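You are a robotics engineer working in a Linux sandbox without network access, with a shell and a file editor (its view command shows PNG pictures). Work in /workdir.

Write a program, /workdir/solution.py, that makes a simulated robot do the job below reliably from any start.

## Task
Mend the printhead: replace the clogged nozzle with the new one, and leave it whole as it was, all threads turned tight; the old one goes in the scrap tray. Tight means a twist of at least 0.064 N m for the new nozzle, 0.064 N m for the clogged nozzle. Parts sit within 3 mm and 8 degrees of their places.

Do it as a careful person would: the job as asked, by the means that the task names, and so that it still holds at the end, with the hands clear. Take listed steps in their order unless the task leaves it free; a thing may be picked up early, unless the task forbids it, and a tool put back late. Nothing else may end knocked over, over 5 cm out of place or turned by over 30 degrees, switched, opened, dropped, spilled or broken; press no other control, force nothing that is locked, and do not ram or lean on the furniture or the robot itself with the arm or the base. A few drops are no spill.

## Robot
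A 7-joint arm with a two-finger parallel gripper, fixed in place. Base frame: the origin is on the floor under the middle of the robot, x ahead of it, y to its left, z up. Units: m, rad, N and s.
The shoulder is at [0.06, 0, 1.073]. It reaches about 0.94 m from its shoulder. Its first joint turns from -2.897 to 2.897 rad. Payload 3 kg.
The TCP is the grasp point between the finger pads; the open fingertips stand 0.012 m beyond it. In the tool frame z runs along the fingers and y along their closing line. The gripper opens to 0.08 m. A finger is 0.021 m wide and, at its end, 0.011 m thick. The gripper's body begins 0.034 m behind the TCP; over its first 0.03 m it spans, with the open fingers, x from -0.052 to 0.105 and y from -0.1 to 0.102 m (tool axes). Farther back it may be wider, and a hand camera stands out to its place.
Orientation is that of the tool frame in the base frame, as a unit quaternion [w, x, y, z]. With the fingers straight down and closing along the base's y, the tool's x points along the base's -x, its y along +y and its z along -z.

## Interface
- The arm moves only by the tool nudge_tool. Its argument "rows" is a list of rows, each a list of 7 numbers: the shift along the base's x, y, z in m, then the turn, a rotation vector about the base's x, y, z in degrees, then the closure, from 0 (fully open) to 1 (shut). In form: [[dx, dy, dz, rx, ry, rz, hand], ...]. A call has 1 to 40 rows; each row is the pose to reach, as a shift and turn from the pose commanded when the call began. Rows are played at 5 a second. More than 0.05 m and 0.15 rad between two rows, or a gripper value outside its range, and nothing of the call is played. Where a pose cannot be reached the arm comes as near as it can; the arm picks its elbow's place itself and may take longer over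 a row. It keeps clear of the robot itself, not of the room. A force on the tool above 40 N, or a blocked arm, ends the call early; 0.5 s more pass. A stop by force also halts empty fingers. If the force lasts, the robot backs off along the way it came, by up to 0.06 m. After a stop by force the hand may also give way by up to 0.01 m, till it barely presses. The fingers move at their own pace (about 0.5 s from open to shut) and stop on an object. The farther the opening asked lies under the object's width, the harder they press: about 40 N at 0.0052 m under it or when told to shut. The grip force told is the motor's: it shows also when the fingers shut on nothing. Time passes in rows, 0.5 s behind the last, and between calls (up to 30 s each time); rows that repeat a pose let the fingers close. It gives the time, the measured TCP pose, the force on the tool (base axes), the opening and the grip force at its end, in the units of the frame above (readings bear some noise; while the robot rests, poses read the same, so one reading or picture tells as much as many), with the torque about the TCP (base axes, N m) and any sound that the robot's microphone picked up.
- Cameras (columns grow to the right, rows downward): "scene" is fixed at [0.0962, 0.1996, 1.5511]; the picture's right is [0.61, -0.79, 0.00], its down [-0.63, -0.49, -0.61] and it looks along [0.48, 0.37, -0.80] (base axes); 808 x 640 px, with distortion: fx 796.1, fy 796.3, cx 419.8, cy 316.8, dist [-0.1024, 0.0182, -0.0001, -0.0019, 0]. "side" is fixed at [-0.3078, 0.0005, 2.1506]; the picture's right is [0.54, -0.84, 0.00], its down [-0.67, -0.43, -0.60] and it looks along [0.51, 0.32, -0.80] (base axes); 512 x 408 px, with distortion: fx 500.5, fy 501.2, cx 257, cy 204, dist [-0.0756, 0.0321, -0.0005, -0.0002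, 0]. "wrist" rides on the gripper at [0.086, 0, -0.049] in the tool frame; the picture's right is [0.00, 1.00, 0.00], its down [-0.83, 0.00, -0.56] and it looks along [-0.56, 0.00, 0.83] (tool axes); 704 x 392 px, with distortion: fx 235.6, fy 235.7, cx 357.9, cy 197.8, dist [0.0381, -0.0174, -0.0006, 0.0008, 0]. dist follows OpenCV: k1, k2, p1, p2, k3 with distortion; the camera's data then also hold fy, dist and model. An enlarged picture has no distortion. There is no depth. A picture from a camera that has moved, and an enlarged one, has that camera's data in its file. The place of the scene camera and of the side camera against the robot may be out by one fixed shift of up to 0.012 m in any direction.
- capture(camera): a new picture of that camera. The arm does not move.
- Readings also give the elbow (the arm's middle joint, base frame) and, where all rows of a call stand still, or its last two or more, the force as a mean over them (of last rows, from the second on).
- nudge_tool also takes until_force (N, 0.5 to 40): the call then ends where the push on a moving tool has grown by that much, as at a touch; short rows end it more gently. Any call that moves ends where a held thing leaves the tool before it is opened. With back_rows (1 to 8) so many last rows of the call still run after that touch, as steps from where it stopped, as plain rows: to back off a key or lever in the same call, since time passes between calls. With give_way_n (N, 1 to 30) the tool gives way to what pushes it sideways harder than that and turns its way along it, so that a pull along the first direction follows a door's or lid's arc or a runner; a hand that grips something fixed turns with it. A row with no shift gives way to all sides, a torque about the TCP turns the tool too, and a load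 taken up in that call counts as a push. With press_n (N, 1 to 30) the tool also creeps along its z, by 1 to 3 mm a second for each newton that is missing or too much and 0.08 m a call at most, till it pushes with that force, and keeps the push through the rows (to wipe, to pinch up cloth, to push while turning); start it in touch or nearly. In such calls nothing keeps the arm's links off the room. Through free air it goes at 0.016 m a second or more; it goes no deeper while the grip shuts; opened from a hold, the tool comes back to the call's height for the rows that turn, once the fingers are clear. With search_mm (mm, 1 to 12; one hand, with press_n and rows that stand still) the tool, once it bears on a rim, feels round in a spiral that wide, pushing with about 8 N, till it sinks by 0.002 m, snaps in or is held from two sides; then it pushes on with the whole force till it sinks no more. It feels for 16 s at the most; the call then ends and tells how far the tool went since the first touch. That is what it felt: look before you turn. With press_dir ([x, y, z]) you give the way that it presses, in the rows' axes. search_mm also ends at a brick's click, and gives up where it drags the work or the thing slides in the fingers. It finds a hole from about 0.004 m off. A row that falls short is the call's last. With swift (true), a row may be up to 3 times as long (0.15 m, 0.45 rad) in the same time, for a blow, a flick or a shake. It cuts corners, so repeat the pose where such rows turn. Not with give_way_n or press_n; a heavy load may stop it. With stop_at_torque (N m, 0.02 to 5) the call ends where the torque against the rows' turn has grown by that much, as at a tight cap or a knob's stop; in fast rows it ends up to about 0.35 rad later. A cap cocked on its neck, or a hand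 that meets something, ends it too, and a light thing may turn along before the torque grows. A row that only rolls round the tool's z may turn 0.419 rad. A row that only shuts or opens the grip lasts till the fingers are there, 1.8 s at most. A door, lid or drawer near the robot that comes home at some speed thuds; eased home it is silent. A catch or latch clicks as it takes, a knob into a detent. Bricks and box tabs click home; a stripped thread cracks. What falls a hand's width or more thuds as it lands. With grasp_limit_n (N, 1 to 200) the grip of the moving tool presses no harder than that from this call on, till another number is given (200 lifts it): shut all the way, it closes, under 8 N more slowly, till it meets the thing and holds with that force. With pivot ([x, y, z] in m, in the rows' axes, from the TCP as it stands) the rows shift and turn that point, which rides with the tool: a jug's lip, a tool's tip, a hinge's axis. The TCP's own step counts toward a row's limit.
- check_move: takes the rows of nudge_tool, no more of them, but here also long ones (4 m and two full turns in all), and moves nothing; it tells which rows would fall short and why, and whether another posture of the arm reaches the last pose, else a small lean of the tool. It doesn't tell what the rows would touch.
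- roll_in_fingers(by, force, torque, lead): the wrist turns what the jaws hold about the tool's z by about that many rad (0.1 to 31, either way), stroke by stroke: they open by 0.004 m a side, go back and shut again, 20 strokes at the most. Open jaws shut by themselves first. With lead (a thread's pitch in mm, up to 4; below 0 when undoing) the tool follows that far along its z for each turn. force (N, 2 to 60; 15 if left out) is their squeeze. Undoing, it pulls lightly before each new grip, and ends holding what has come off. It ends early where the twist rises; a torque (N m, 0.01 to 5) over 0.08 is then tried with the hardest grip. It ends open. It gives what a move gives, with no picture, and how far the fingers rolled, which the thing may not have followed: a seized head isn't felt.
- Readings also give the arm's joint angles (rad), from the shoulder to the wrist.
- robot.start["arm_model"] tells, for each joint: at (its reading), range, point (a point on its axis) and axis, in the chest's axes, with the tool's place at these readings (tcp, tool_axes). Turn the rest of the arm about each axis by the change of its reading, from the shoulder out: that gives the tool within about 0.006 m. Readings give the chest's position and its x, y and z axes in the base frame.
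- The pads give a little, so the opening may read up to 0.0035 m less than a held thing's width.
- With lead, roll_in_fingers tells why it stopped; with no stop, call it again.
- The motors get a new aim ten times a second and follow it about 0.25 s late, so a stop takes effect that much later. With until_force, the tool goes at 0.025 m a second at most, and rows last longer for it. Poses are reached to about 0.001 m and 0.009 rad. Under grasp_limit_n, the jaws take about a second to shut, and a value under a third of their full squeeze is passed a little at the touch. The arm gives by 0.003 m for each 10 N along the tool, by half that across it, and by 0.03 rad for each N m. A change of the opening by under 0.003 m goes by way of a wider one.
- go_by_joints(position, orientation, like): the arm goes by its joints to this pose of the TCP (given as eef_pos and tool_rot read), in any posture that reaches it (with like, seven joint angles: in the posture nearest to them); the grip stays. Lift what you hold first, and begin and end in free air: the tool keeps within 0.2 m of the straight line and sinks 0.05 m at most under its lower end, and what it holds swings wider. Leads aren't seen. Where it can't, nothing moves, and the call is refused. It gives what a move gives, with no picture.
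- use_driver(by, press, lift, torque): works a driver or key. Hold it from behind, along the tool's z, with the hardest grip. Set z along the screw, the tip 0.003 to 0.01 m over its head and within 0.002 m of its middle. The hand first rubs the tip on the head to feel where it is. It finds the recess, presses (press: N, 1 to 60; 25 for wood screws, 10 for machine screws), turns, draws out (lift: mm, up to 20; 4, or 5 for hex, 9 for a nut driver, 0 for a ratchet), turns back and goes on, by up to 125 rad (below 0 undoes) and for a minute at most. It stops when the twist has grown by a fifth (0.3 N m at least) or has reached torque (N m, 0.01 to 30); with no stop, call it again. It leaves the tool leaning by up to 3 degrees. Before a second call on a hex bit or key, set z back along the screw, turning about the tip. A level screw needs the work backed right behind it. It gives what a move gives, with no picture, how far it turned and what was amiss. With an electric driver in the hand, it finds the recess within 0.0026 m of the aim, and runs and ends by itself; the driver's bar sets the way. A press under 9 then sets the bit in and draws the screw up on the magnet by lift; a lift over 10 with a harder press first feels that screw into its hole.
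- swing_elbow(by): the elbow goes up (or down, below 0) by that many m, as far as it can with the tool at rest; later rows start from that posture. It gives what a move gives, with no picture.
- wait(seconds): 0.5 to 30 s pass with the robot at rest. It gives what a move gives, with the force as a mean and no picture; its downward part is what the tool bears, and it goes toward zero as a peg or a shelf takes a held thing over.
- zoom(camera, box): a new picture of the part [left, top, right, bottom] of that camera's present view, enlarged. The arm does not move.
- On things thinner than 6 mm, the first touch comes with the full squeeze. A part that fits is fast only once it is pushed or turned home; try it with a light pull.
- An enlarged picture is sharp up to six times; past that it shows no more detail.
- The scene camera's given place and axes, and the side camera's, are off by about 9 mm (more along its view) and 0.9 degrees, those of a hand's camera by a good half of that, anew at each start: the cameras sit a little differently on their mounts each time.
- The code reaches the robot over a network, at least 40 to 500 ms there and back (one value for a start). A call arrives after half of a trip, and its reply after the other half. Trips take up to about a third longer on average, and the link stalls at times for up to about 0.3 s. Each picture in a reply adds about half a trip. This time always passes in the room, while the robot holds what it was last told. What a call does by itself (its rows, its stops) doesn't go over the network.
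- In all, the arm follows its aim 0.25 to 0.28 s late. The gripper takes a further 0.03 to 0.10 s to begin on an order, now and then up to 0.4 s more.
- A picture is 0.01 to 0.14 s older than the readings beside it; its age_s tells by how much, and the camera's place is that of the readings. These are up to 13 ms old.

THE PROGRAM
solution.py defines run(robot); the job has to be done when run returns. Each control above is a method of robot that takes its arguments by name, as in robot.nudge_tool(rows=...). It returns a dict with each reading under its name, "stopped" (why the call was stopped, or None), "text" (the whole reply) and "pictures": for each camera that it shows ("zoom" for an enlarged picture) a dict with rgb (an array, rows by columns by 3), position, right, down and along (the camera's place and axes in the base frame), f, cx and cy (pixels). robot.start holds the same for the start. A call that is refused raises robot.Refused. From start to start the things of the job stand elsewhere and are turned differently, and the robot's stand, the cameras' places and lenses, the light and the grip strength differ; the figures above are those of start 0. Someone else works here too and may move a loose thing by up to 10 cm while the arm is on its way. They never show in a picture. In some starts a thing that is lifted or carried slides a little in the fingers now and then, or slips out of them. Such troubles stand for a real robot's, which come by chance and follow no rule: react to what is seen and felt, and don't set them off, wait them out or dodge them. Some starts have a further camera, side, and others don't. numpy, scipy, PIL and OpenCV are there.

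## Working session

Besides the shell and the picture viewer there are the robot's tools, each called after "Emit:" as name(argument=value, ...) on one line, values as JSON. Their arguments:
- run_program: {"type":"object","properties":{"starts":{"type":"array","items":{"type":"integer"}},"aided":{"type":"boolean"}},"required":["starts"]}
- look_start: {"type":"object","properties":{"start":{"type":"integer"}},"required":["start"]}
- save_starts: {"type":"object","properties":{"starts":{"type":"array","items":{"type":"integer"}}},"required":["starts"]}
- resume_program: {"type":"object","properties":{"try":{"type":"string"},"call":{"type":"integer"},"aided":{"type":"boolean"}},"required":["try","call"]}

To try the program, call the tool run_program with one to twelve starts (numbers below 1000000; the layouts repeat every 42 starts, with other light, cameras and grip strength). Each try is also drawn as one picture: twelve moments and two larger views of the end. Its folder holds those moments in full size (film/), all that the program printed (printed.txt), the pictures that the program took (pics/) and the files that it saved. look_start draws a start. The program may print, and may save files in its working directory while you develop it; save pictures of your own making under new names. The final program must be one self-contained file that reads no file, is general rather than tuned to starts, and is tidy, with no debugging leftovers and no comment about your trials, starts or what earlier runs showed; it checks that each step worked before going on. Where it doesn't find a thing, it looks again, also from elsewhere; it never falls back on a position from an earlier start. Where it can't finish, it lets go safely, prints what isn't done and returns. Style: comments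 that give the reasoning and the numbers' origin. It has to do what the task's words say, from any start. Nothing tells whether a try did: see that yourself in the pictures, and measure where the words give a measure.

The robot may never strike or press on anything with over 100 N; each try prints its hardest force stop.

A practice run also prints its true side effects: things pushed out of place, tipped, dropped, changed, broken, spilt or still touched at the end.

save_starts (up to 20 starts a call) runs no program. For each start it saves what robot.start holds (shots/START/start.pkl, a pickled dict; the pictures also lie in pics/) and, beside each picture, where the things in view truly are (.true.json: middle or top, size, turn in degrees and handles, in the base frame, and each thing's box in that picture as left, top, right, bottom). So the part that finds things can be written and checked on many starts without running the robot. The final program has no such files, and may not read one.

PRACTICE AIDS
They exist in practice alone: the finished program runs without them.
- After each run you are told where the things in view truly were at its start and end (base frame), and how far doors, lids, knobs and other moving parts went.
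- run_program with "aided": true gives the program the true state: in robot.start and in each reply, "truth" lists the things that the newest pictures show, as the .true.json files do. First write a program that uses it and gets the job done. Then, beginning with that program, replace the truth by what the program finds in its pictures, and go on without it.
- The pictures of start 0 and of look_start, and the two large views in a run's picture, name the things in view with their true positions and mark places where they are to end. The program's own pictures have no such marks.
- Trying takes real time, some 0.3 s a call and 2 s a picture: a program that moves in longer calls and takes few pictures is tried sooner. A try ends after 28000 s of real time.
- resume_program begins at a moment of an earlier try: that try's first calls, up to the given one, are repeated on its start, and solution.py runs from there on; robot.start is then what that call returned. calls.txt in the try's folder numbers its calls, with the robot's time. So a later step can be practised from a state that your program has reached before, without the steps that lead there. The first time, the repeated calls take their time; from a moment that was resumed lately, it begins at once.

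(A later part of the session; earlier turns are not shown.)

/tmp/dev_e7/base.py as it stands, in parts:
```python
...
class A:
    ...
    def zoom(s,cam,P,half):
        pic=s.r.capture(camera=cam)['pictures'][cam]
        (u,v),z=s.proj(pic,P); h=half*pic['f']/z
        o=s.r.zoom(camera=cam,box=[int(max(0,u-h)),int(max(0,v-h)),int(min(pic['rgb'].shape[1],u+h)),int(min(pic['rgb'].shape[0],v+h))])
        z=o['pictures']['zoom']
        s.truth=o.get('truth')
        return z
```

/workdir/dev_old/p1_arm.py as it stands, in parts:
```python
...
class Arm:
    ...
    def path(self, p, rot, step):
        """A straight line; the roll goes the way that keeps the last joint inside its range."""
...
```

View /tmp/z.png

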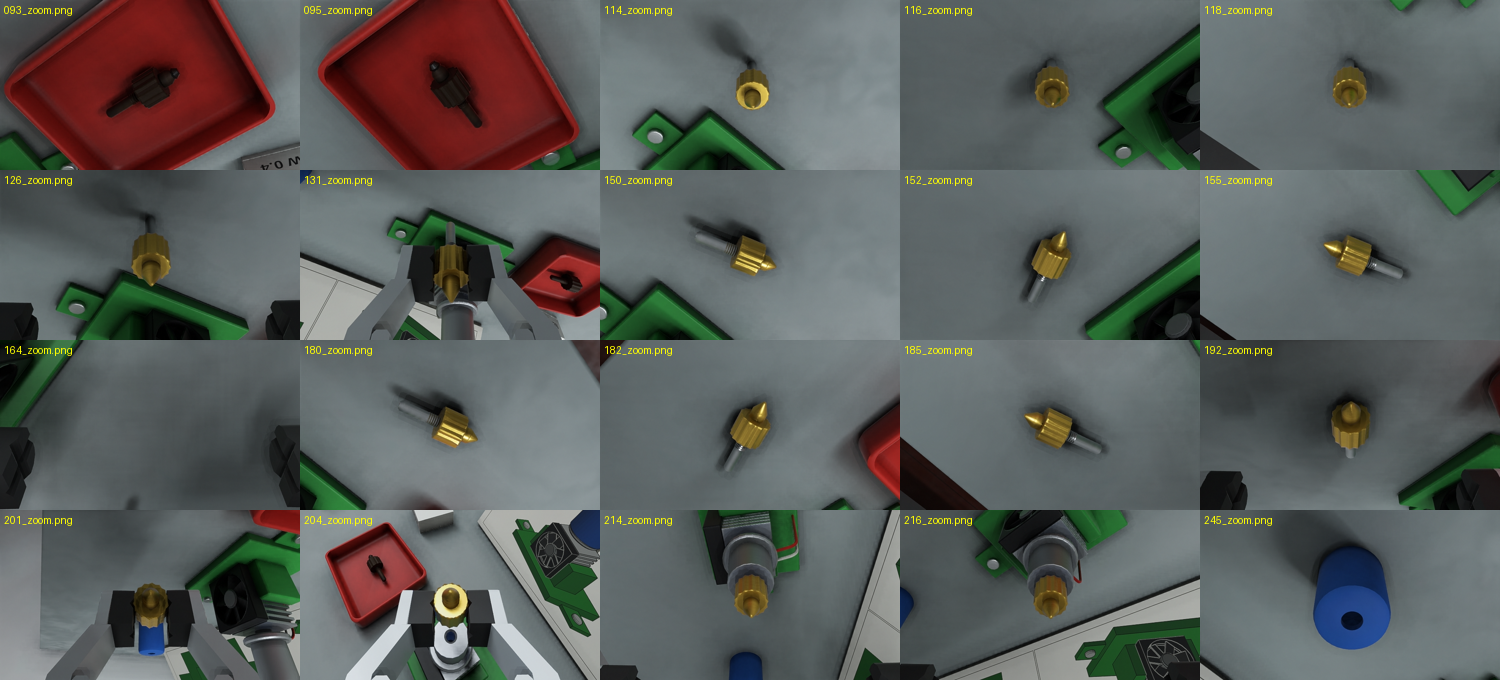

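Emit:
run_program(starts=[552680,698815,696326,82522,380590,277709,904672,90649,760164,840575,594028,39463])

```text
start 552680: the program ran to its end; ended at 546 s after 194 calls; force stops 0; side effects: none; picture: runs/044_start552680/film.png
truly, at the start (base frame, m): new nozzle middle [0.402, 0.504, 0.76], turned -37.0 degrees; heater cover middle [0.63, 0.556, 0.818], turned 0.0 degrees; clogged nozzle middle [0.63, 0.556, 0.821], turned 0.0 degrees; scrap tray top [0.533, 0.639, 0.744], turned 6.0 degrees; nozzle block middle [0.557, 0.456, 0.753], turned 10.0 degrees; long finger tip middle [0.319, 0.499, 0.777], turned to 85.0 degrees (shut 0.0, open 95.0); long finger link middle [0.317, 0.524, 0.795], turned to 85.0 degrees (shut 0.0, open 95.0); ring finger tip middle [0.264, 0.548, 0.852], turned to 0.0 degrees (shut 0.0, open 95.0)
truly, at the end (base frame, m): new nozzle middle [0.63, 0.556, 0.821], turned -154.0 degrees; heater cover middle [0.63, 0.556, 0.818], turned 0.0 degrees; clogged nozzle middle [0.528, 0.641, 0.752], turned -69.0 degrees; scrap tray top [0.533, 0.639, 0.744], turned 6.0 degrees; nozzle block middle [0.557, 0.456, 0.753], turned 10.0 degrees; long finger link middle [0.317, 0.524, 0.795], turned to 85.0 degrees (shut 0.0, open 95.0); ring finger tip middle [0.264, 0.548, 0.852], turned to 0.0 degrees (shut 0.0, open 95.0); long finger tip middle [0.319, 0.499, 0.777], turned to 85.0 degrees (shut 0.0, open 95.0); printed long finger middle [0.317, 0.547, 0.78], turned 0.0 degrees; ring finger link middle [0.268, 0.548, 0.814], turned to 0.0 degrees (shut 0.0, open 95.0); scrap tray middle [0.533, 0.639, 0.751], turned 6.0 degrees; printed ring finger middle [0.271, 0.548, 0.78], turned 0.0 degrees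; thumb tip middle [0.225, 0.548, 0.82], turned to 0.0 degrees (shut 0.0, open 95.0); index finger tip middle [0.191, 0.548, 0.85], turned to 0.0 degrees (shut 0.0, open 95.0); printed thumb middle [0.225, 0.548, 0.78], turned 0.0 degrees; index finger link middle [0.183, 0.548, 0.814], turned to 0.0 degrees (shut 0.0, open 95.0)
truly, parts that move: long finger tip turns from 0 (shut) to 95 (open) degrees: 85 at the start, 85 to 85 on the way, 85 at the end; long finger link turns from 0 (shut) to 95 (open) degrees: 85 at the start, 85 to 85 on the way, 85 at the end; ring finger tip turns from 0 (shut) to 95 (open) degrees: 0 at the start, 0 to 0 on the way, 0 at the end; ring finger link turns from 0 (shut) to 95 (open) degrees: 0 at the start, 0 to 0 on the way, 0 at the end; thumb tip turns from 0 (shut) to 95 (open) degrees: 0 at the start, 0 to 0 on the way, 0 at the end; index finger tip turns from 0 (shut) to 95 (open) degrees: 0 at the start, 0 to 0 on the way, 0 at the end; index finger link turns from 0 (shut) to 95 (open) degrees: 0 at the start, 0 to 0 on the way, 0 at the end
The printhead is mended.

start 698815: the program ran to its end; ended at 625 s after 218 calls; force stops 0; side effects: none; picture: runs/044_start698815/film.png
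truly, at the start (base frame, m): new nozzle middle [0.348, 0.5, 0.76], turned 66.0 degrees; heater cover middle [0.58, 0.456, 0.818], turned 0.0 degrees; scrap tray top [0.448, 0.564, 0.744], turned 5.0 degrees; index finger tip middle [0.141, 0.448, 0.85], turned to 0.0 degrees (shut 0.0, open 95.0); index finger link middle [0.133, 0.448, 0.814], turned to 0.0 degrees (shut 0.0, open 95.0); ring finger tip middle [0.214, 0.448, 0.852], turned to 0.0 degrees (shut 0.0, open 95.0); thumb tip middle [0.175, 0.448, 0.82], turned to 0.0 degrees (shut 0.0, open 95.0); little finger link middle [0.083, 0.43, 0.795], turned to 85.0 degrees (shut 0.0, open 95.0); printed little finger middle [0.083, 0.447, 0.78], turned 0.0 degrees; printed index finger middle [0.129, 0.448, 0.78], turned 0.0 degrees; ring finger link middle [0.218, 0.448, 0.814], turned to 0.0 degrees (shut 0.0, open 95.0); little finger tip middle [0.084, 0.411, 0.782], turned to 85.0 degrees (shut 0.0, open 95.0); printed thumb middle [0.175, 0.448, 0.78], turned 0.0 degrees; printed robot hand middle [-0.079, 0.486, 0.818], turned 0.0 degrees; printed ring finger middle [0.221, 0.448, 0.78], turned 0.0 degrees; finger holder middle [0.175, 0.456, 0.758], turned 0.0 degrees
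truly, at the end (base frame, m): new nozzle middle [0.58, 0.456, 0.821], turned 32.0 degrees; heater cover middle [0.58, 0.456, 0.818], turned -24.0 degrees; clogged nozzle middle [0.452, 0.563, 0.752], turned -173.0 degrees; scrap tray top [0.448, 0.563, 0.744], turned 5.0 degrees; nozzle block middle [0.434, 0.393, 0.753], turned 7.0 degrees; long finger link middle [0.267, 0.424, 0.795], turned to 85.0 degrees (shut 0.0, open 95.0); ring finger tip middle [0.214, 0.448, 0.852], turned to 0.0 degrees (shut 0.0, open 95.0); long finger tip middle [0.269, 0.399, 0.777], turned to 85.0 degrees (shut 0.0, open 95.0); printed long finger middle [0.267, 0.447, 0.78], turned 0.0 degrees; ring finger link middle [0.218, 0.448, 0.814], turned to 0.0 degrees (shut 0.0, open 95.0); printed ring finger middle [0.221, 0.448, 0.78], turned 0.0 degrees; scrap tray middle [0.448, 0.563, 0.751], turned 5.0 degrees; thumb tip middle [0.175, 0.448, 0.82], turned to 0.0 degrees (shut 0.0, open 95.0); index finger tip middle [0.141, 0.448, 0.85], turned to 0.0 degrees (shut 0.0, open 95.0); printed thumb middle [0.175, 0.448, 0.78], turned 0.0 degrees; index finger link middle [0.133, 0.448, 0.814], turned to 0.0 degrees (shut 0.0, open 95.0)
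truly, parts that move: index finger tip turns from 0 (shut) to 95 (open) degrees: 0 at the start, 0 to 0 on the way, 0 at the end; index finger link turns from 0 (shut) to 95 (open) degrees: 0 at the start, 0 to 0 on the way, 0 at the end; ring finger tip turns from 0 (shut) to 95 (open) degrees: 0 at the start, 0 to 0 on the way, 0 at the end; thumb tip turns from 0 (shut) to 95 (open) degrees: 0 at the start, 0 to 0 on the way, 0 at the end; little finger link turns from 0 (shut) to 95 (open) degrees: 85 at the start, 85 to 85 on the way, 85 at the end; ring finger link turns from 0 (shut) to 95 (open) degrees: 0 at the start, 0 to 0 on the way, 0 at the end; little finger tip turns from 0 (shut) to 95 (open) degrees: 85 at the start, 85 to 85 on the way, 85 at the end; long finger link turns from 0 (shut) to 95 (open) degrees: 85 at the start, 85 to 85 on the way, 85 at the end
Trying again: the cover is no longer where it was seen.
The printhead is mended.

start 696326: the program ran to its end; ended at 518 s after 186 calls; force stops 0; side effects: none; picture: runs/044_start696326/film.png
truly, at the start (base frame, m): new nozzle middle [0.317, 0.507, 0.76], turned 74.0 degrees; heater cover middle [0.43, 0.506, 0.818], turned 0.0 degrees; clogged nozzle middle [0.43, 0.506, 0.821], turned 0.0 degrees; scrap tray top [0.433, 0.606, 0.744], turned 44.0 degrees; ring finger tip middle [0.064, 0.498, 0.852], turned to 0.0 degrees (shut 0.0, open 95.0); index finger tip middle [-0.009, 0.498, 0.85], turned to 0.0 degrees (shut 0.0, open 95.0); ring finger link middle [0.069, 0.498, 0.814], turned to 0.0 degrees (shut 0.0, open 95.0); thumb tip middle [0.025, 0.498, 0.82], turned to 0.0 degrees (shut 0.0, open 95.0); long finger link middle [0.117, 0.474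, 0.795], turned to 85.0 degrees (shut 0.0, open 95.0); printed long finger middle [0.117, 0.497, 0.78], turned 0.0 degrees; index finger link middle [-0.017, 0.498, 0.814], turned to 0.0 degrees (shut 0.0, open 95.0); printed ring finger middle [0.071, 0.498, 0.78], turned 0.0 degrees; long finger tip middle [0.119, 0.449, 0.777], turned to 85.0 degrees (shut 0.0, open 95.0); printed thumb middle [0.025, 0.498, 0.78], turned 0.0 degrees; printed index finger middle [-0.021, 0.498, 0.78], turned 0.0 degrees; finger holder middle [0.025, 0.506, 0.758], turned 0.0 degrees
truly, at the end (base frame, m): new nozzle middle [0.43, 0.506, 0.821], turned 89.0 degrees; heater cover middle [0.43, 0.506, 0.818], turned 0.0 degrees; clogged nozzle middle [0.436, 0.602, 0.752], turned -165.0 degrees; scrap tray top [0.434, 0.606, 0.744], turned 44.0 degrees; nozzle block middle [0.418, 0.414, 0.753], turned 7.0 degrees; long finger link middle [0.117, 0.474, 0.795], turned to 85.0 degrees (shut 0.0, open 95.0); long finger tip middle [0.119, 0.449, 0.777], turned to 85.0 degrees (shut 0.0, open 95.0); ring finger tip middle [0.064, 0.498, 0.852], turned to 0.0 degrees (shut 0.0, open 95.0); printed long finger middle [0.117, 0.497, 0.78], turned 0.0 degrees; ring finger link middle [0.069, 0.498, 0.814], turned to 0.0 degrees (shut 0.0, open 95.0); scrap tray middle [0.434, 0.606, 0.751], turned 44.0 degrees; printed ring finger middle [0.071, 0.498, 0.78], turned 0.0 degrees; thumb tip middle [0.025, 0.498, 0.82], turned to 0.0 degrees (shut 0.0, open 95.0); index finger tip middle [-0.009, 0.498, 0.85], turned to 0.0 degrees (shut 0.0, open 95.0); printed thumb middle [0.025, 0.498, 0.78], turned 0.0 degrees; index finger link middle [-0.017, 0.498, 0.814], turned to 0.0 degrees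 (shut 0.0, open 95.0)
truly, parts that move: ring finger tip turns from 0 (shut) to 95 (open) degrees: 0 at the start, 0 to 0 on the way, 0 at the end; index finger tip turns from 0 (shut) to 95 (open) degrees: 0 at the start, 0 to 0 on the way, 0 at the end; ring finger link turns from 0 (shut) to 95 (open) degrees: 0 at the start, 0 to 0 on the way, 0 at the end; thumb tip turns from 0 (shut) to 95 (open) degrees: 0 at the start, 0 to 0 on the way, 0 at the end; long finger link turns from 0 (shut) to 95 (open) degrees: 85 at the start, 85 to 85 on the way, 85 at the end; index finger link turns from 0 (shut) to 95 (open) degrees: 0 at the start, 0 to 0 on the way, 0 at the end; long finger tip turns from 0 (shut) to 95 (open) degrees: 85 at the start, 85 to 85 on the way, 85 at the end
The printhead is mended.

start 82522: the program ran to its end; ended at 488 s after 194 calls; force stops 0; side effects: none; picture: runs/044_start82522/film.png
truly, at the start (base frame, m): new nozzle middle [0.357, 0.471, 0.76], turned 43.0 degrees; heater cover middle [0.43, 0.556, 0.818], turned 0.0 degrees; clogged nozzle middle [0.43, 0.556, 0.821], turned 0.0 degrees; scrap tray top [0.325, 0.677, 0.744], turned 173.0 degrees; ring finger tip middle [0.064, 0.548, 0.852], turned to 0.0 degrees (shut 0.0, open 95.0); long finger link middle [0.117, 0.524, 0.795], turned to 85.0 degrees (shut 0.0, open 95.0); ring finger link middle [0.069, 0.548, 0.814], turned to 0.0 degrees (shut 0.0, open 95.0); printed long finger middle [0.117, 0.547, 0.78], turned 0.0 degrees; long finger tip middle [0.119, 0.499, 0.777], turned to 85.0 degrees (shut 0.0, open 95.0); thumb tip middle [0.025, 0.548, 0.82], turned to 0.0 degrees (shut 0.0, open 95.0); printed ring finger middle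 [0.071, 0.548, 0.78], turned 0.0 degrees; printed thumb middle [0.025, 0.548, 0.78], turned 0.0 degrees; nozzle block middle [0.24, 0.585, 0.753], turned 3.0 degrees; finger holder middle [0.025, 0.556, 0.758], turned 0.0 degrees; scrap tray middle [0.325, 0.677, 0.751], turned 173.0 degrees
truly, at the end (base frame, m): new nozzle middle [0.43, 0.556, 0.821], turned 44.0 degrees; heater cover middle [0.43, 0.556, 0.818], turned 0.0 degrees; clogged nozzle middle [0.323, 0.662, 0.752], turned -168.0 degrees; scrap tray top [0.324, 0.677, 0.744], turned 173.0 degrees; nozzle block middle [0.24, 0.585, 0.753], turned 3.0 degrees; long finger link middle [0.117, 0.524, 0.795], turned to 85.0 degrees (shut 0.0, open 95.0); long finger tip middle [0.119, 0.499, 0.777], turned to 85.0 degrees (shut 0.0, open 95.0); ring finger tip middle [0.064, 0.548, 0.852], turned to 0.0 degrees (shut 0.0, open 95.0); printed long finger middle [0.117, 0.547, 0.78], turned 0.0 degrees; ring finger link middle [0.069, 0.548, 0.814], turned to 0.0 degrees (shut 0.0, open 95.0); scrap tray middle [0.324, 0.677, 0.751], turned 173.0 degrees; printed ring finger middle [0.071, 0.548, 0.78], turned 0.0 degrees; thumb tip middle [0.025, 0.548, 0.82], turned to 0.0 degrees (shut 0.0, open 95.0); index finger tip middle [-0.009, 0.548, 0.85], turned to 0.0 degrees (shut 0.0, open 95.0); printed thumb middle [0.025, 0.548, 0.78], turned 0.0 degrees; index finger link middle [-0.017, 0.548, 0.814], turned to 0.0 degrees (shut 0.0, open 95.0)
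truly, parts that move: ring finger tip turns from 0 (shut) to 95 (open) degrees: 0 at the start, 0 to 0 on the way, 0 at the end; long finger link turns from 0 (shut) to 95 (open) degrees: 85 at the start, 85 to 85 on the way, 85 at the end; ring finger link turns from 0 (shut) to 95 (open) degrees: 0 at the start, 0 to 0 on the way, 0 at the end; long finger tip turns from 0 (shut) to 95 (open) degrees: 85 at the start, 85 to 85 on the way, 85 at the end; thumb tip turns from 0 (shut) to 95 (open) degrees: 0 at the start, 0 to 0 on the way, 0 at the end; index finger tip turns from 0 (shut) to 95 (open) degrees: 0 at the start, 0 to 0 on the way, 0 at the end; index finger link turns from 0 (shut) to 95 (open) degrees: 0 at the start, 0 to 0 on the way, 0 at the end
The printhead is mended.

start 380590: the program ran to its end; ended at 515 s after 187 calls; force stops 0; side effects: none; picture: runs/044_start380590/film.png
truly, at the start (base frame, m): new nozzle middle [0.452, 0.387, 0.76], turned 53.0 degrees; heater cover middle [0.63, 0.456, 0.818], turned 0.0 degrees; clogged nozzle middle [0.63, 0.456, 0.821], turned 0.0 degrees; scrap tray top [0.518, 0.554, 0.744], turned -129.0 degrees; ring finger tip middle [0.264, 0.448, 0.852], turned to 0.0 degrees (shut 0.0, open 95.0); long finger link middle [0.317, 0.424, 0.795], turned to 85.0 degrees (shut 0.0, open 95.0); long finger tip middle [0.319, 0.399, 0.777], turned to 85.0 degrees (shut 0.0, open 95.0); ring finger link middle [0.268, 0.448, 0.814], turned to 0.0 degrees (shut 0.0, open 95.0); printed long finger middle [0.317, 0.447, 0.78], turned 0.0 degrees; index finger tip middle [0.191, 0.448, 0.85], turned to 0.0 degrees (shut 0.0, open 95.0); thumb tip middle [0.225, 0.448, 0.82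], turned to 0.0 degrees (shut 0.0, open 95.0); printed ring finger middle [0.271, 0.448, 0.78], turned 0.0 degrees; nozzle block middle [0.536, 0.404, 0.753], turned -32.0 degrees; printed thumb middle [0.225, 0.448, 0.78], turned 0.0 degrees; index finger link middle [0.183, 0.448, 0.814], turned to 0.0 degrees (shut 0.0, open 95.0); printed index finger middle [0.179, 0.448, 0.78], turned 0.0 degrees
truly, at the end (base frame, m): new nozzle middle [0.63, 0.456, 0.821], turned 99.0 degrees; heater cover middle [0.63, 0.456, 0.818], turned 0.0 degrees; clogged nozzle middle [0.52, 0.554, 0.752], turned -159.0 degrees; scrap tray top [0.518, 0.555, 0.744], turned -129.0 degrees; nozzle block middle [0.536, 0.404, 0.753], turned -32.0 degrees; long finger link middle [0.317, 0.424, 0.795], turned to 85.0 degrees (shut 0.0, open 95.0); ring finger tip middle [0.264, 0.448, 0.852], turned to 0.0 degrees (shut 0.0, open 95.0); long finger tip middle [0.319, 0.399, 0.777], turned to 85.0 degrees (shut 0.0, open 95.0); printed long finger middle [0.317, 0.447, 0.78], turned 0.0 degrees; ring finger link middle [0.268, 0.448, 0.814], turned to 0.0 degrees (shut 0.0, open 95.0); scrap tray middle [0.518, 0.555, 0.751], turned -129.0 degrees; printed ring finger middle [0.271, 0.448, 0.78], turned 0.0 degrees; thumb tip middle [0.225, 0.448, 0.82], turned to 0.0 degrees (shut 0.0, open 95.0); index finger tip middle [0.191, 0.448, 0.85], turned to 0.0 degrees (shut 0.0, open 95.0); printed thumb middle [0.225, 0.448, 0.78], turned 0.0 degrees; index finger link middle [0.183, 0.448, 0.814], turned to 0.0 degrees (shut 0.0, open 95.0)
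truly, parts that move: ring finger tip turns from 0 (shut) to 95 (open) degrees: 0 at the start, 0 to 0 on the way, 0 at the end; long finger link turns from 0 (shut) to 95 (open) degrees: 85 at the start, 85 to 85 on the way, 85 at the end; long finger tip turns from 0 (shut) to 95 (open) degrees: 85 at the start, 85 to 85 on the way, 85 at the end; ring finger link turns from 0 (shut) to 95 (open) degrees: 0 at the start, 0 to 0 on the way, 0 at the end; index finger tip turns from 0 (shut) to 95 (open) degrees: 0 at the start, 0 to 0 on the way, 0 at the end; thumb tip turns from 0 (shut) to 95 (open) degrees: 0 at the start, 0 to 0 on the way, 0 at the end; index finger link turns from 0 (shut) to 95 (open) degrees: 0 at the start, 0 to 0 on the way, 0 at the end
The printhead is mended.

start 277709: the program ran to its end; ended at 714 s after 291 calls; force stops 0; side effects: none; picture: runs/044_start277709/film.png
truly, at the start (base frame, m): new nozzle middle [0.383, 0.646, 0.748], turned -163.0 degrees; heater cover middle [0.48, 0.556, 0.818], turned 0.0 degrees; clogged nozzle middle [0.48, 0.556, 0.821], turned 0.0 degrees; scrap tray top [0.576, 0.489, 0.744], turned 99.0 degrees; ring finger tip middle [0.114, 0.548, 0.852], turned to 0.0 degrees (shut 0.0, open 95.0); long finger link middle [0.167, 0.524, 0.795], turned to 85.0 degrees (shut 0.0, open 95.0); nozzle block middle [0.356, 0.576, 0.753], turned -37.0 degrees; long finger tip middle [0.169, 0.499, 0.777], turned to 85.0 degrees (shut 0.0, open 95.0); printed long finger middle [0.167, 0.547, 0.78], turned 0.0 degrees; ring finger link middle [0.119, 0.548, 0.814], turned to 0.0 degrees (shut 0.0, open 95.0); scrap tray middle [0.576, 0.489, 0.751], turned 99.0 degrees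; printed ring finger middle [0.121, 0.548, 0.78], turned 0.0 degrees; thumb tip middle [0.075, 0.548, 0.82], turned to 0.0 degrees (shut 0.0, open 95.0); index finger tip middle [0.041, 0.548, 0.85], turned to 0.0 degrees (shut 0.0, open 95.0); printed thumb middle [0.075, 0.548, 0.78], turned 0.0 degrees; index finger link middle [0.033, 0.548, 0.814], turned to 0.0 degrees (shut 0.0, open 95.0)
truly, at the end (base frame, m): new nozzle middle [0.48, 0.556, 0.821], turned 99.0 degrees; heater cover middle [0.48, 0.556, 0.818], turned -1.0 degrees; clogged nozzle middle [0.591, 0.492, 0.752], turned 100.0 degrees; scrap tray top [0.576, 0.489, 0.744], turned 99.0 degrees; nozzle block middle [0.356, 0.576, 0.753], turned -37.0 degrees; long finger link middle [0.167, 0.524, 0.795], turned to 85.0 degrees (shut 0.0, open 95.0); long finger tip middle [0.169, 0.499, 0.777], turned to 85.0 degrees (shut 0.0, open 95.0); ring finger tip middle [0.114, 0.548, 0.852], turned to 0.0 degrees (shut 0.0, open 95.0); printed long finger middle [0.167, 0.547, 0.78], turned 0.0 degrees; scrap tray middle [0.576, 0.489, 0.751], turned 99.0 degrees; ring finger link middle [0.119, 0.548, 0.814], turned to 0.0 degrees (shut 0.0, open 95.0); printed ring finger middle [0.121, 0.548, 0.78], turned 0.0 degrees; thumb tip middle [0.075, 0.548, 0.82], turned to 0.0 degrees (shut 0.0, open 95.0); index finger tip middle [0.041, 0.548, 0.85], turned to 0.0 degrees (shut 0.0, open 95.0); printed thumb middle [0.075, 0.548, 0.78], turned 0.0 degrees; index finger link middle [0.033, 0.548, 0.814], turned to 0.0 degrees (shut 0.0, open 95.0)
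truly, parts that move: ring finger tip turns from 0 (shut) to 95 (open) degrees: 0 at the start, 0 to 0 on the way, 0 at the end; long finger link turns from 0 (shut) to 95 (open) degrees: 85 at the start, 85 to 85 on the way, 85 at the end; long finger tip turns from 0 (shut) to 95 (open) degrees: 85 at the start, 85 to 85 on the way, 85 at the end; ring finger link turns from 0 (shut) to 95 (open) degrees: 0 at the start, 0 to 0 on the way, 0 at the end; thumb tip turns from 0 (shut) to 95 (open) degrees: 0 at the start, 0 to 0 on the way, 0 at the end; index finger tip turns from 0 (shut) to 95 (open) degrees: 0 at the start, 0 to 0 on the way, 0 at the end; index finger link turns from 0 (shut) to 95 (open) degrees: 0 at the start, 0 to 0 on the way, 0 at the end; little finger tip turns from 0 (shut) to 95 (open) degrees: 85 at the start, 85 to 85 on the way, 85 at the end
Trying again: the arm was stopped: row 12 (row 12: joint 1, 7 at its end (1 is at the shoulder); short by 0.002 m and 0.122 rad).
The printhead is mended.

start 904672: the program ran to its end; ended at 512 s after 194 calls; force stops 0; side effects: none; picture: runs/044_start904672/film.png
truly, at the start (base frame, m): new nozzle middle [0.357, 0.471, 0.76], turned 43.0 degrees; heater cover middle [0.43, 0.556, 0.818], turned 0.0 degrees; clogged nozzle middle [0.43, 0.556, 0.821], turned 0.0 degrees; scrap tray top [0.324, 0.677, 0.744], turned 173.0 degrees; nozzle block middle [0.24, 0.585, 0.753], turned 3.0 degrees; long finger link middle [0.117, 0.524, 0.795], turned to 85.0 degrees (shut 0.0, open 95.0); long finger tip middle [0.119, 0.499, 0.777], turned to 85.0 degrees (shut 0.0, open 95.0); ring finger tip middle [0.064, 0.548, 0.852], turned to 0.0 degrees (shut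 0.0, open 95.0); printed long finger middle [0.117, 0.547, 0.78], turned 0.0 degrees; scrap tray middle [0.324, 0.677, 0.751], turned 173.0 degrees; ring finger link middle [0.068, 0.548, 0.814], turned to 0.0 degrees (shut 0.0, open 95.0); printed ring finger middle [0.071, 0.548, 0.78], turned 0.0 degrees
truly, at the end (base frame, m): new nozzle middle [0.43, 0.556, 0.821], turned 43.0 degrees; heater cover middle [0.43, 0.556, 0.818], turned 0.0 degrees; clogged nozzle middle [0.319, 0.698, 0.752], turned 128.0 degrees; scrap tray top [0.325, 0.678, 0.744], turned 173.0 degrees; nozzle block middle [0.24, 0.585, 0.753], turned 3.0 degrees; long finger link middle [0.117, 0.524, 0.795], turned to 85.0 degrees (shut 0.0, open 95.0); long finger tip middle [0.119, 0.499, 0.777], turned to 85.0 degrees (shut 0.0, open 95.0); ring finger tip middle [0.064, 0.548, 0.852], turned to 0.0 degrees (shut 0.0, open 95.0); printed long finger middle [0.117, 0.547, 0.78], turned 0.0 degrees; ring finger link middle [0.068, 0.548, 0.814], turned to 0.0 degrees (shut 0.0, open 95.0); scrap tray middle [0.325, 0.678, 0.751], turned 173.0 degrees; printed ring finger middle [0.071, 0.548, 0.78], turned 0.0 degrees; thumb tip middle [0.025, 0.548, 0.82], turned to 0.0 degrees (shut 0.0, open 95.0); index finger tip middle [-0.009, 0.548, 0.85], turned to 0.0 degrees (shut 0.0, open 95.0); printed thumb middle [0.025, 0.548, 0.78], turned 0.0 degrees; index finger link middle [-0.017, 0.548, 0.814], turned to 0.0 degrees (shut 0.0, open 95.0)
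truly, parts that move: long finger link turns from 0 (shut) to 95 (open) degrees: 85 at the start, 85 to 85 on the way, 85 at the end; long finger tip turns from 0 (shut) to 95 (open) degrees: 85 at the start, 85 to 85 on the way, 85 at the end; ring finger tip turns from 0 (shut) to 95 (open) degrees: 0 at the start, 0 to 0 on the way, 0 at the end; ring finger link turns from 0 (shut) to 95 (open) degrees: 0 at the start, 0 to 0 on the way, 0 at the end; thumb tip turns from 0 (shut) to 95 (open) degrees: 0 at the start, 0 to 0 on the way, 0 at the end; index finger tip turns from 0 (shut) to 95 (open) degrees: 0 at the start, 0 to 0 on the way, 0 at the end; index finger link turns from 0 (shut) to 95 (open) degrees: 0 at the start, 0 to 0 on the way, 0 at the end
The printhead is mended.

start 90649: the program ran to its end; ended at 563 s after 194 calls; force stops 0; side effects: none; picture: runs/044_start90649/film.png
truly, at the start (base frame, m): new nozzle middle [0.548, 0.614, 0.76], turned -167.0 degrees; heater cover middle [0.43, 0.606, 0.818], turned 0.0 degrees; clogged nozzle middle [0.43, 0.606, 0.821], turned 0.0 degrees; scrap tray top [0.288, 0.669, 0.744], turned -18.0 degrees; ring finger tip middle [0.064, 0.598, 0.852], turned to 0.0 degrees (shut 0.0, open 95.0); long finger link middle [0.117, 0.574, 0.795], turned to 85.0 degrees (shut 0.0, open 95.0); long finger tip middle [0.119, 0.549, 0.777], turned to 85.0 degrees (shut 0.0, open 95.0); ring finger link middle [0.069, 0.598, 0.814], turned to 0.0 degrees (shut 0.0, open 95.0); index finger tip middle [-0.009, 0.598, 0.85], turned to 0.0 degrees (shut 0.0, open 95.0); thumb tip middle [0.025, 0.598, 0.82], turned to 0.0 degrees (shut 0.0, open 95.0); printed long finger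 middle [0.117, 0.597, 0.78], turned 0.0 degrees; printed ring finger middle [0.071, 0.598, 0.78], turned 0.0 degrees; index finger link middle [-0.017, 0.598, 0.814], turned to 0.0 degrees (shut 0.0, open 95.0); printed thumb middle [0.025, 0.598, 0.78], turned 0.0 degrees; nozzle block middle [0.281, 0.546, 0.753], turned -8.0 degrees; printed index finger middle [-0.021, 0.598, 0.78], turned 0.0 degrees
truly, at the end (base frame, m): new nozzle middle [0.43, 0.606, 0.821], turned -76.0 degrees; heater cover middle [0.43, 0.606, 0.818], turned 1.0 degrees; clogged nozzle middle [0.286, 0.668, 0.752], turned -34.0 degrees; scrap tray top [0.289, 0.67, 0.744], turned -19.0 degrees; nozzle block middle [0.281, 0.546, 0.753], turned -8.0 degrees; long finger link middle [0.117, 0.574, 0.795], turned to 85.0 degrees (shut 0.0, open 95.0); long finger tip middle [0.119, 0.549, 0.777], turned to 85.0 degrees (shut 0.0, open 95.0); scrap tray middle [0.289, 0.67, 0.751], turned -19.0 degrees; ring finger tip middle [0.064, 0.598, 0.852], turned to 0.0 degrees (shut 0.0, open 95.0); printed long finger middle [0.117, 0.597, 0.78], turned 0.0 degrees; ring finger link middle [0.069, 0.598, 0.814], turned to 0.0 degrees (shut 0.0, open 95.0); printed ring finger middle [0.071, 0.598, 0.78], turned 0.0 degrees; thumb tip middle [0.025, 0.598, 0.82], turned to 0.0 degrees (shut 0.0, open 95.0); index finger tip middle [-0.009, 0.598, 0.85], turned to 0.0 degrees (shut 0.0, open 95.0); printed thumb middle [0.025, 0.598, 0.78], turned 0.0 degrees
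truly, parts that move: ring finger tip turns from 0 (shut) to 95 (open) degrees: 0 at the start, 0 to 0 on the way, 0 at the end; long finger link turns from 0 (shut) to 95 (open) degrees: 85 at the start, 85 to 85 on the way, 85 at the end; long finger tip turns from 0 (shut) to 95 (open) degrees: 85 at the start, 85 to 85 on the way, 85 at the end; ring finger link turns from 0 (shut) to 95 (open) degrees: 0 at the start, 0 to 0 on the way, 0 at the end; index finger tip turns from 0 (shut) to 95 (open) degrees: 0 at the start, 0 to 0 on the way, 0 at the end; thumb tip turns from 0 (shut) to 95 (open) degrees: 0 at the start, 0 to 0 on the way, 0 at the end; index finger link turns from 0 (shut) to 95 (open) degrees: 0 at the start, 0 to 0 on the way, 0 at the end
The printhead is mended.

start 760164: the program ran to its end; ended at 631 s after 228 calls; force stops 0; side effects: none; picture: runs/044_start760164/film.png
truly, at the start (base frame, m): new nozzle middle [0.47, 0.66, 0.76], turned -134.0 degrees; heater cover middle [0.48, 0.556, 0.818], turned 0.0 degrees; clogged nozzle middle [0.48, 0.556, 0.821], turned 0.0 degrees; scrap tray top [0.326, 0.681, 0.744], turned 19.0 degrees; ring finger tip middle [0.114, 0.548, 0.852], turned to 0.0 degrees (shut 0.0, open 95.0); index finger tip middle [0.041, 0.548, 0.85], turned to 0.0 degrees (shut 0.0, open 95.0); thumb tip middle [0.075, 0.548, 0.82], turned to 0.0 degrees (shut 0.0, open 95.0); ring finger link middle [0.119, 0.548, 0.814], turned to 0.0 degrees (shut 0.0, open 95.0); index finger link middle [0.033, 0.548, 0.814], turned to 0.0 degrees (shut 0.0, open 95.0); long finger link middle [0.167, 0.524, 0.795], turned to 85.0 degrees (shut 0.0, open 95.0); little finger link middle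 [-0.017, 0.53, 0.795], turned to 85.0 degrees (shut 0.0, open 95.0); long finger tip middle [0.169, 0.499, 0.777], turned to 85.0 degrees (shut 0.0, open 95.0); little finger tip middle [-0.015, 0.511, 0.782], turned to 85.0 degrees (shut 0.0, open 95.0); printed thumb middle [0.075, 0.548, 0.78], turned 0.0 degrees; printed ring finger middle [0.121, 0.548, 0.78], turned 0.0 degrees; printed index finger middle [0.029, 0.548, 0.78], turned 0.0 degrees
truly, at the end (base frame, m): new nozzle middle [0.48, 0.556, 0.821], turned -123.0 degrees; heater cover middle [0.48, 0.556, 0.818], turned -1.0 degrees; clogged nozzle middle [0.326, 0.679, 0.752], turned -26.0 degrees; scrap tray top [0.326, 0.681, 0.744], turned 19.0 degrees; nozzle block middle [0.385, 0.513, 0.753], turned -37.0 degrees; long finger link middle [0.167, 0.524, 0.795], turned to 85.0 degrees (shut 0.0, open 95.0); long finger tip middle [0.169, 0.499, 0.777], turned to 85.0 degrees (shut 0.0, open 95.0); ring finger tip middle [0.114, 0.548, 0.852], turned to 0.0 degrees (shut 0.0, open 95.0); printed long finger middle [0.167, 0.547, 0.78], turned 0.0 degrees; ring finger link middle [0.119, 0.548, 0.814], turned to 0.0 degrees (shut 0.0, open 95.0); printed ring finger middle [0.121, 0.548, 0.78], turned 0.0 degrees; scrap tray middle [0.326, 0.681, 0.751], turned 19.0 degrees; thumb tip middle [0.075, 0.548, 0.82], turned to 0.0 degrees (shut 0.0, open 95.0); index finger tip middle [0.041, 0.548, 0.85], turned to 0.0 degrees (shut 0.0, open 95.0); printed thumb middle [0.075, 0.548, 0.78], turned 0.0 degrees; index finger link middle [0.033, 0.548, 0.814], turned to 0.0 degrees (shut 0.0, open 95.0)
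truly, parts that move: ring finger tip turns from 0 (shut) to 95 (open) degrees: 0 at the start, 0 to 0 on the way, 0 at the end; index finger tip turns from 0 (shut) to 95 (open) degrees: 0 at the start, 0 to 0 on the way, 0 at the end; thumb tip turns from 0 (shut) to 95 (open) degrees: 0 at the start, 0 to 0 on the way, 0 at the end; ring finger link turns from 0 (shut) to 95 (open) degrees: 0 at the start, 0 to 0 on the way, 0 at the end; index finger link turns from 0 (shut) to 95 (open) degrees: 0 at the start, 0 to 0 on the way, 0 at the end; long finger link turns from 0 (shut) to 95 (open) degrees: 85 at the start, 85 to 85 on the way, 85 at the end; little finger link turns from 0 (shut) to 95 (open) degrees: 85 at the start, 85 to 85 on the way, 85 at the end; long finger tip turns from 0 (shut) to 95 (open) degrees: 85 at the start, 85 to 85 on the way, 85 at the end
Trying again: the new nozzle is not in the fingers.
The printhead is mended.

start 840575: the program ran to its end; ended at 592 s after 207 calls; force stops 0; side effects: none; picture: runs/044_start840575/film.png
truly, at the start (base frame, m): new nozzle middle [0.638, 0.487, 0.76], turned -19.0 degrees; heater cover middle [0.63, 0.556, 0.818], turned 0.0 degrees; clogged nozzle middle [0.63, 0.556, 0.821], turned 0.0 degrees; scrap tray top [0.507, 0.603, 0.744], turned -14.0 degrees; ring finger tip middle [0.264, 0.548, 0.852], turned to 0.0 degrees (shut 0.0, open 95.0); long finger link middle [0.317, 0.524, 0.795], turned to 85.0 degrees (shut 0.0, open 95.0); ring finger link middle [0.269, 0.548, 0.814], turned to 0.0 degrees (shut 0.0, open 95.0); long finger tip middle [0.319, 0.499, 0.777], turned to 85.0 degrees (shut 0.0, open 95.0); index finger tip middle [0.191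, 0.548, 0.85], turned to 0.0 degrees (shut 0.0, open 95.0); printed long finger middle [0.317, 0.547, 0.78], turned 0.0 degrees; thumb tip middle [0.225, 0.548, 0.82], turned to 0.0 degrees (shut 0.0, open 95.0); printed ring finger middle [0.271, 0.548, 0.78], turned 0.0 degrees; index finger link middle [0.183, 0.548, 0.814], turned to 0.0 degrees (shut 0.0, open 95.0); printed thumb middle [0.225, 0.548, 0.78], turned 0.0 degrees; printed index finger middle [0.179, 0.548, 0.78], turned 0.0 degrees; nozzle block middle [0.551, 0.463, 0.753], turned 13.0 degrees
truly, at the end (base frame, m): new nozzle middle [0.63, 0.556, 0.821], turned -100.0 degrees; heater cover middle [0.63, 0.556, 0.818], turned -5.0 degrees; clogged nozzle middle [0.505, 0.603, 0.752], turned -73.0 degrees; scrap tray top [0.508, 0.603, 0.744], turned -14.0 degrees; nozzle block middle [0.551, 0.463, 0.753], turned 13.0 degrees; long finger link middle [0.317, 0.524, 0.795], turned to 85.0 degrees (shut 0.0, open 95.0); ring finger tip middle [0.264, 0.548, 0.852], turned to 0.0 degrees (shut 0.0, open 95.0); long finger tip middle [0.319, 0.499, 0.777], turned to 85.0 degrees (shut 0.0, open 95.0); scrap tray middle [0.508, 0.603, 0.751], turned -14.0 degrees; printed long finger middle [0.317, 0.547, 0.78], turned 0.0 degrees; ring finger link middle [0.269, 0.548, 0.814], turned to 0.0 degrees (shut 0.0, open 95.0); printed ring finger middle [0.271, 0.548, 0.78], turned 0.0 degrees; thumb tip middle [0.225, 0.548, 0.82], turned to 0.0 degrees (shut 0.0, open 95.0); index finger tip middle [0.191, 0.548, 0.85], turned to 0.0 degrees (shut 0.0, open 95.0); printed thumb middle [0.225, 0.548, 0.78], turned 0.0 degrees; index finger link middle [0.183, 0.548, 0.814], turned to 0.0 degrees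 (shut 0.0, open 95.0)
truly, parts that move: ring finger tip turns from 0 (shut) to 95 (open) degrees: 0 at the start, 0 to 0 on the way, 0 at the end; long finger link turns from 0 (shut) to 95 (open) degrees: 85 at the start, 85 to 85 on the way, 85 at the end; ring finger link turns from 0 (shut) to 95 (open) degrees: 0 at the start, 0 to 0 on the way, 0 at the end; long finger tip turns from 0 (shut) to 95 (open) degrees: 85 at the start, 85 to 85 on the way, 85 at the end; index finger tip turns from 0 (shut) to 95 (open) degrees: 0 at the start, 0 to 0 on the way, 0 at the end; thumb tip turns from 0 (shut) to 95 (open) degrees: 0 at the start, 0 to 0 on the way, 0 at the end; index finger link turns from 0 (shut) to 95 (open) degrees: 0 at the start, 0 to 0 on the way, 0 at the end; little finger tip turns from 0 (shut) to 95 (open) degrees: 85 at the start, 85 to 85 on the way, 85 at the end
The printhead is mended.

start 594028: the program ran to its end; ended at 538 s after 193 calls; force stops 0; side effects: none; picture: runs/044_start594028/film.png
truly, at the start (base frame, m): new nozzle middle [0.646, 0.44, 0.76], turned 149.0 degrees; heater cover middle [0.58, 0.506, 0.818], turned 0.0 degrees; clogged nozzle middle [0.58, 0.506, 0.821], turned 0.0 degrees; scrap tray top [0.422, 0.54, 0.744], turned 76.0 degrees; desk lamp middle [0.78, -0.29, 1.128], turned -70.0 degrees
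truly, at the end (base frame, m): new nozzle middle [0.58, 0.506, 0.821], turned 74.0 degrees; heater cover middle [0.58, 0.506, 0.818], turned 0.0 degrees; clogged nozzle middle [0.424, 0.54, 0.752], turned 61.0 degrees; scrap tray top [0.422, 0.54, 0.744], turned 76.0 degrees; nozzle block middle [0.483, 0.402, 0.753], turned -3.0 degrees; long finger link middle [0.267, 0.474, 0.795], turned to 85.0 degrees (shut 0.0, open 95.0); ring finger tip middle [0.214, 0.498, 0.852], turned to 0.0 degrees (shut 0.0, open 95.0); scrap tray middle [0.422, 0.54, 0.751], turned 76.0 degrees; long finger tip middle [0.269, 0.449, 0.777], turned to 85.0 degrees (shut 0.0, open 95.0); printed long finger middle [0.267, 0.497, 0.78], turned 0.0 degrees; ring finger link middle [0.218, 0.498, 0.814], turned to 0.0 degrees (shut 0.0, open 95.0); printed ring finger middle [0.221, 0.498, 0.78], turned 0.0 degrees; thumb tip middle [0.175, 0.498, 0.82], turned to 0.0 degrees (shut 0.0, open 95.0); index finger tip middle [0.141, 0.498, 0.85], turned to 0.0 degrees (shut 0.0, open 95.0); printed thumb middle [0.175, 0.498, 0.78], turned 0.0 degrees; index finger link middle [0.133, 0.498, 0.814], turned to 0.0 degrees (shut 0.0, open 95.0)
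truly, parts that move: ring finger tip turns from 0 (shut) to 95 (open) degrees: 0 at the start, 0 to 0 on the way, 0 at the end; long finger link turns from 0 (shut) to 95 (open) degrees: 85 at the start, 85 to 85 on the way, 85 at the end; long finger tip turns from 0 (shut) to 95 (open) degrees: 85 at the start, 85 to 85 on the way, 85 at the end; ring finger link turns from 0 (shut) to 95 (open) degrees: 0 at the start, 0 to 0 on the way, 0 at the end; thumb tip turns from 0 (shut) to 95 (open) degrees: 0 at the start, 0 to 0 on the way, 0 at the end; index finger tip turns from 0 (shut) to 95 (open) degrees: 0 at the start, 0 to 0 on the way, 0 at the end; index finger link turns from 0 (shut) to 95 (open) degrees: 0 at the start, 0 to 0 on the way, 0 at the end
The printhead is mended.

start 39463: the program ran to its end; ended at 553 s after 219 calls; force stops 0; side effects: none; picture: runs/044_start39463/film.png
truly, at the start (base frame, m): new nozzle middle [0.58, 0.678, 0.76], turned 95.0 degrees; heater cover middle [0.43, 0.606, 0.818], turned 0.0 degrees; clogged nozzle middle [0.43, 0.606, 0.821], turned 0.0 degrees; scrap tray top [0.347, 0.69, 0.744], turned -129.0 degrees; ring finger tip middle [0.064, 0.598, 0.852], turned to 0.0 degrees (shut 0.0, open 95.0); ring finger link middle [0.069, 0.598, 0.814], turned to 0.0 degrees (shut 0.0, open 95.0); index finger tip middle [-0.009, 0.598, 0.85], turned to 0.0 degrees (shut 0.0, open 95.0); long finger link middle [0.117, 0.574, 0.795], turned to 85.0 degrees (shut 0.0, open 95.0); thumb tip middle [0.025, 0.598, 0.82], turned to 0.0 degrees (shut 0.0, open 95.0); printed long finger middle [0.117, 0.597, 0.78], turned 0.0 degrees; long finger tip middle [0.119, 0.549, 0.777],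 turned to 85.0 degrees (shut 0.0, open 95.0); printed ring finger middle [0.071, 0.598, 0.78], turned 0.0 degrees; printed thumb middle [0.025, 0.598, 0.78], turned 0.0 degrees; finger holder middle [0.025, 0.606, 0.758], turned 0.0 degrees; nozzle block middle [0.214, 0.652, 0.753], turned -37.0 degrees; scrap tray middle [0.347, 0.69, 0.751], turned -129.0 degrees
truly, at the end (base frame, m): new nozzle middle [0.43, 0.606, 0.821], turned 50.0 degrees; heater cover middle [0.43, 0.606, 0.818], turned -7.0 degrees; clogged nozzle middle [0.344, 0.696, 0.752], turned -128.0 degrees; scrap tray top [0.347, 0.69, 0.744], turned -129.0 degrees; long finger link middle [0.117, 0.574, 0.795], turned to 85.0 degrees (shut 0.0, open 95.0); long finger tip middle [0.119, 0.549, 0.777], turned to 85.0 degrees (shut 0.0, open 95.0); ring finger tip middle [0.064, 0.598, 0.852], turned to 0.0 degrees (shut 0.0, open 95.0); nozzle block middle [0.214, 0.652, 0.753], turned -37.0 degrees; printed long finger middle [0.117, 0.597, 0.78], turned 0.0 degrees; scrap tray middle [0.347, 0.69, 0.751], turned -129.0 degrees; ring finger link middle [0.069, 0.598, 0.814], turned to 0.0 degrees (shut 0.0, open 95.0); printed ring finger middle [0.071, 0.598, 0.78], turned 0.0 degrees; thumb tip middle [0.025, 0.598, 0.82], turned to 0.0 degrees (shut 0.0, open 95.0); index finger tip middle [-0.009, 0.598, 0.85], turned to 0.0 degrees (shut 0.0, open 95.0); printed thumb middle [0.025, 0.598, 0.78], turned 0.0 degrees
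truly, parts that move: ring finger tip turns from 0 (shut) to 95 (open) degrees: 0 at the start, 0 to 0 on the way, 0 at the end; ring finger link turns from 0 (shut) to 95 (open) degrees: 0 at the start, 0 to 0 on the way, 0 at the end; index finger tip turns from 0 (shut) to 95 (open) degrees: 0 at the start, 0 to 0 on the way, 0 at the end; long finger link turns from 0 (shut) to 95 (open) degrees: 85 at the start, 85 to 85 on the way, 85 at the end; thumb tip turns from 0 (shut) to 95 (open) degrees: 0 at the start, 0 to 0 on the way, 0 at the end; long finger tip turns from 0 (shut) to 95 (open) degrees: 85 at the start, 85 to 85 on the way, 85 at the end; index finger link turns from 0 (shut) to 95 (open) degrees: 0 at the start, 0 to 0 on the way, 0 at the end
Trying again: the cover is no longer where it was seen.
The printhead is mended.
```

```bash
cd /workdir; python3 - <<'E'
from PIL import Image, ImageDraw
import glob,os
runs=sorted(glob.glob('runs/04[34]_start*'))
sheet=Image.new('RGB',(6*300,4*170+2*170))
for i,r in enumerate(runs):
    im=Image.open(r+'/film.png').convert('RGB'); w,h=im.size
    c=im.crop((w//2,620,w,h-20)).resize((300,170))
    ImageDraw.Draw(c).text((4,4),r[5:],fill='white'); sheet.paste(c,(i%6*300,i//6*170))
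fs=[f for f in sorted(glob.glob('runs/044_start760164/pics/*zoom.png'))][14:26]
for i,f in enumerate(fs):
    c=Image.open(f).convert('RGB').resize((300,170)); ImageDraw.Draw(c).text((4,4),'760164 '+os.path.basename(f),fill='yellow'); sheet.paste(c,(i%6*300,680+i//6*170))
sheet.save('/tmp/ends2.png')
E
md5sum solution.py runs/04[1234]_start*/solution.py | cut -c1-32 | sort | uniq -c; grep -l "Trying" runs/04[1234]_start*/printed.txt | wc -l; cat runs/04[1234]_start*/printed.txt | cut -c1-60 | sort | uniq -c
```

```text
     37 d98141ccf649431044df81392ca96519
7
     36 The printhead is mended.
      1 Trying again: the arm was stopped: row 12 (row 12: joint 1, 
      3 Trying again: the cover is no longer where it was seen.
      1 Trying again: the cover is not in the fingers.
      1 Trying again: the new nozzle is no longer where it was seen.
      2 Trying again: the new nozzle is not in the fingers.
```

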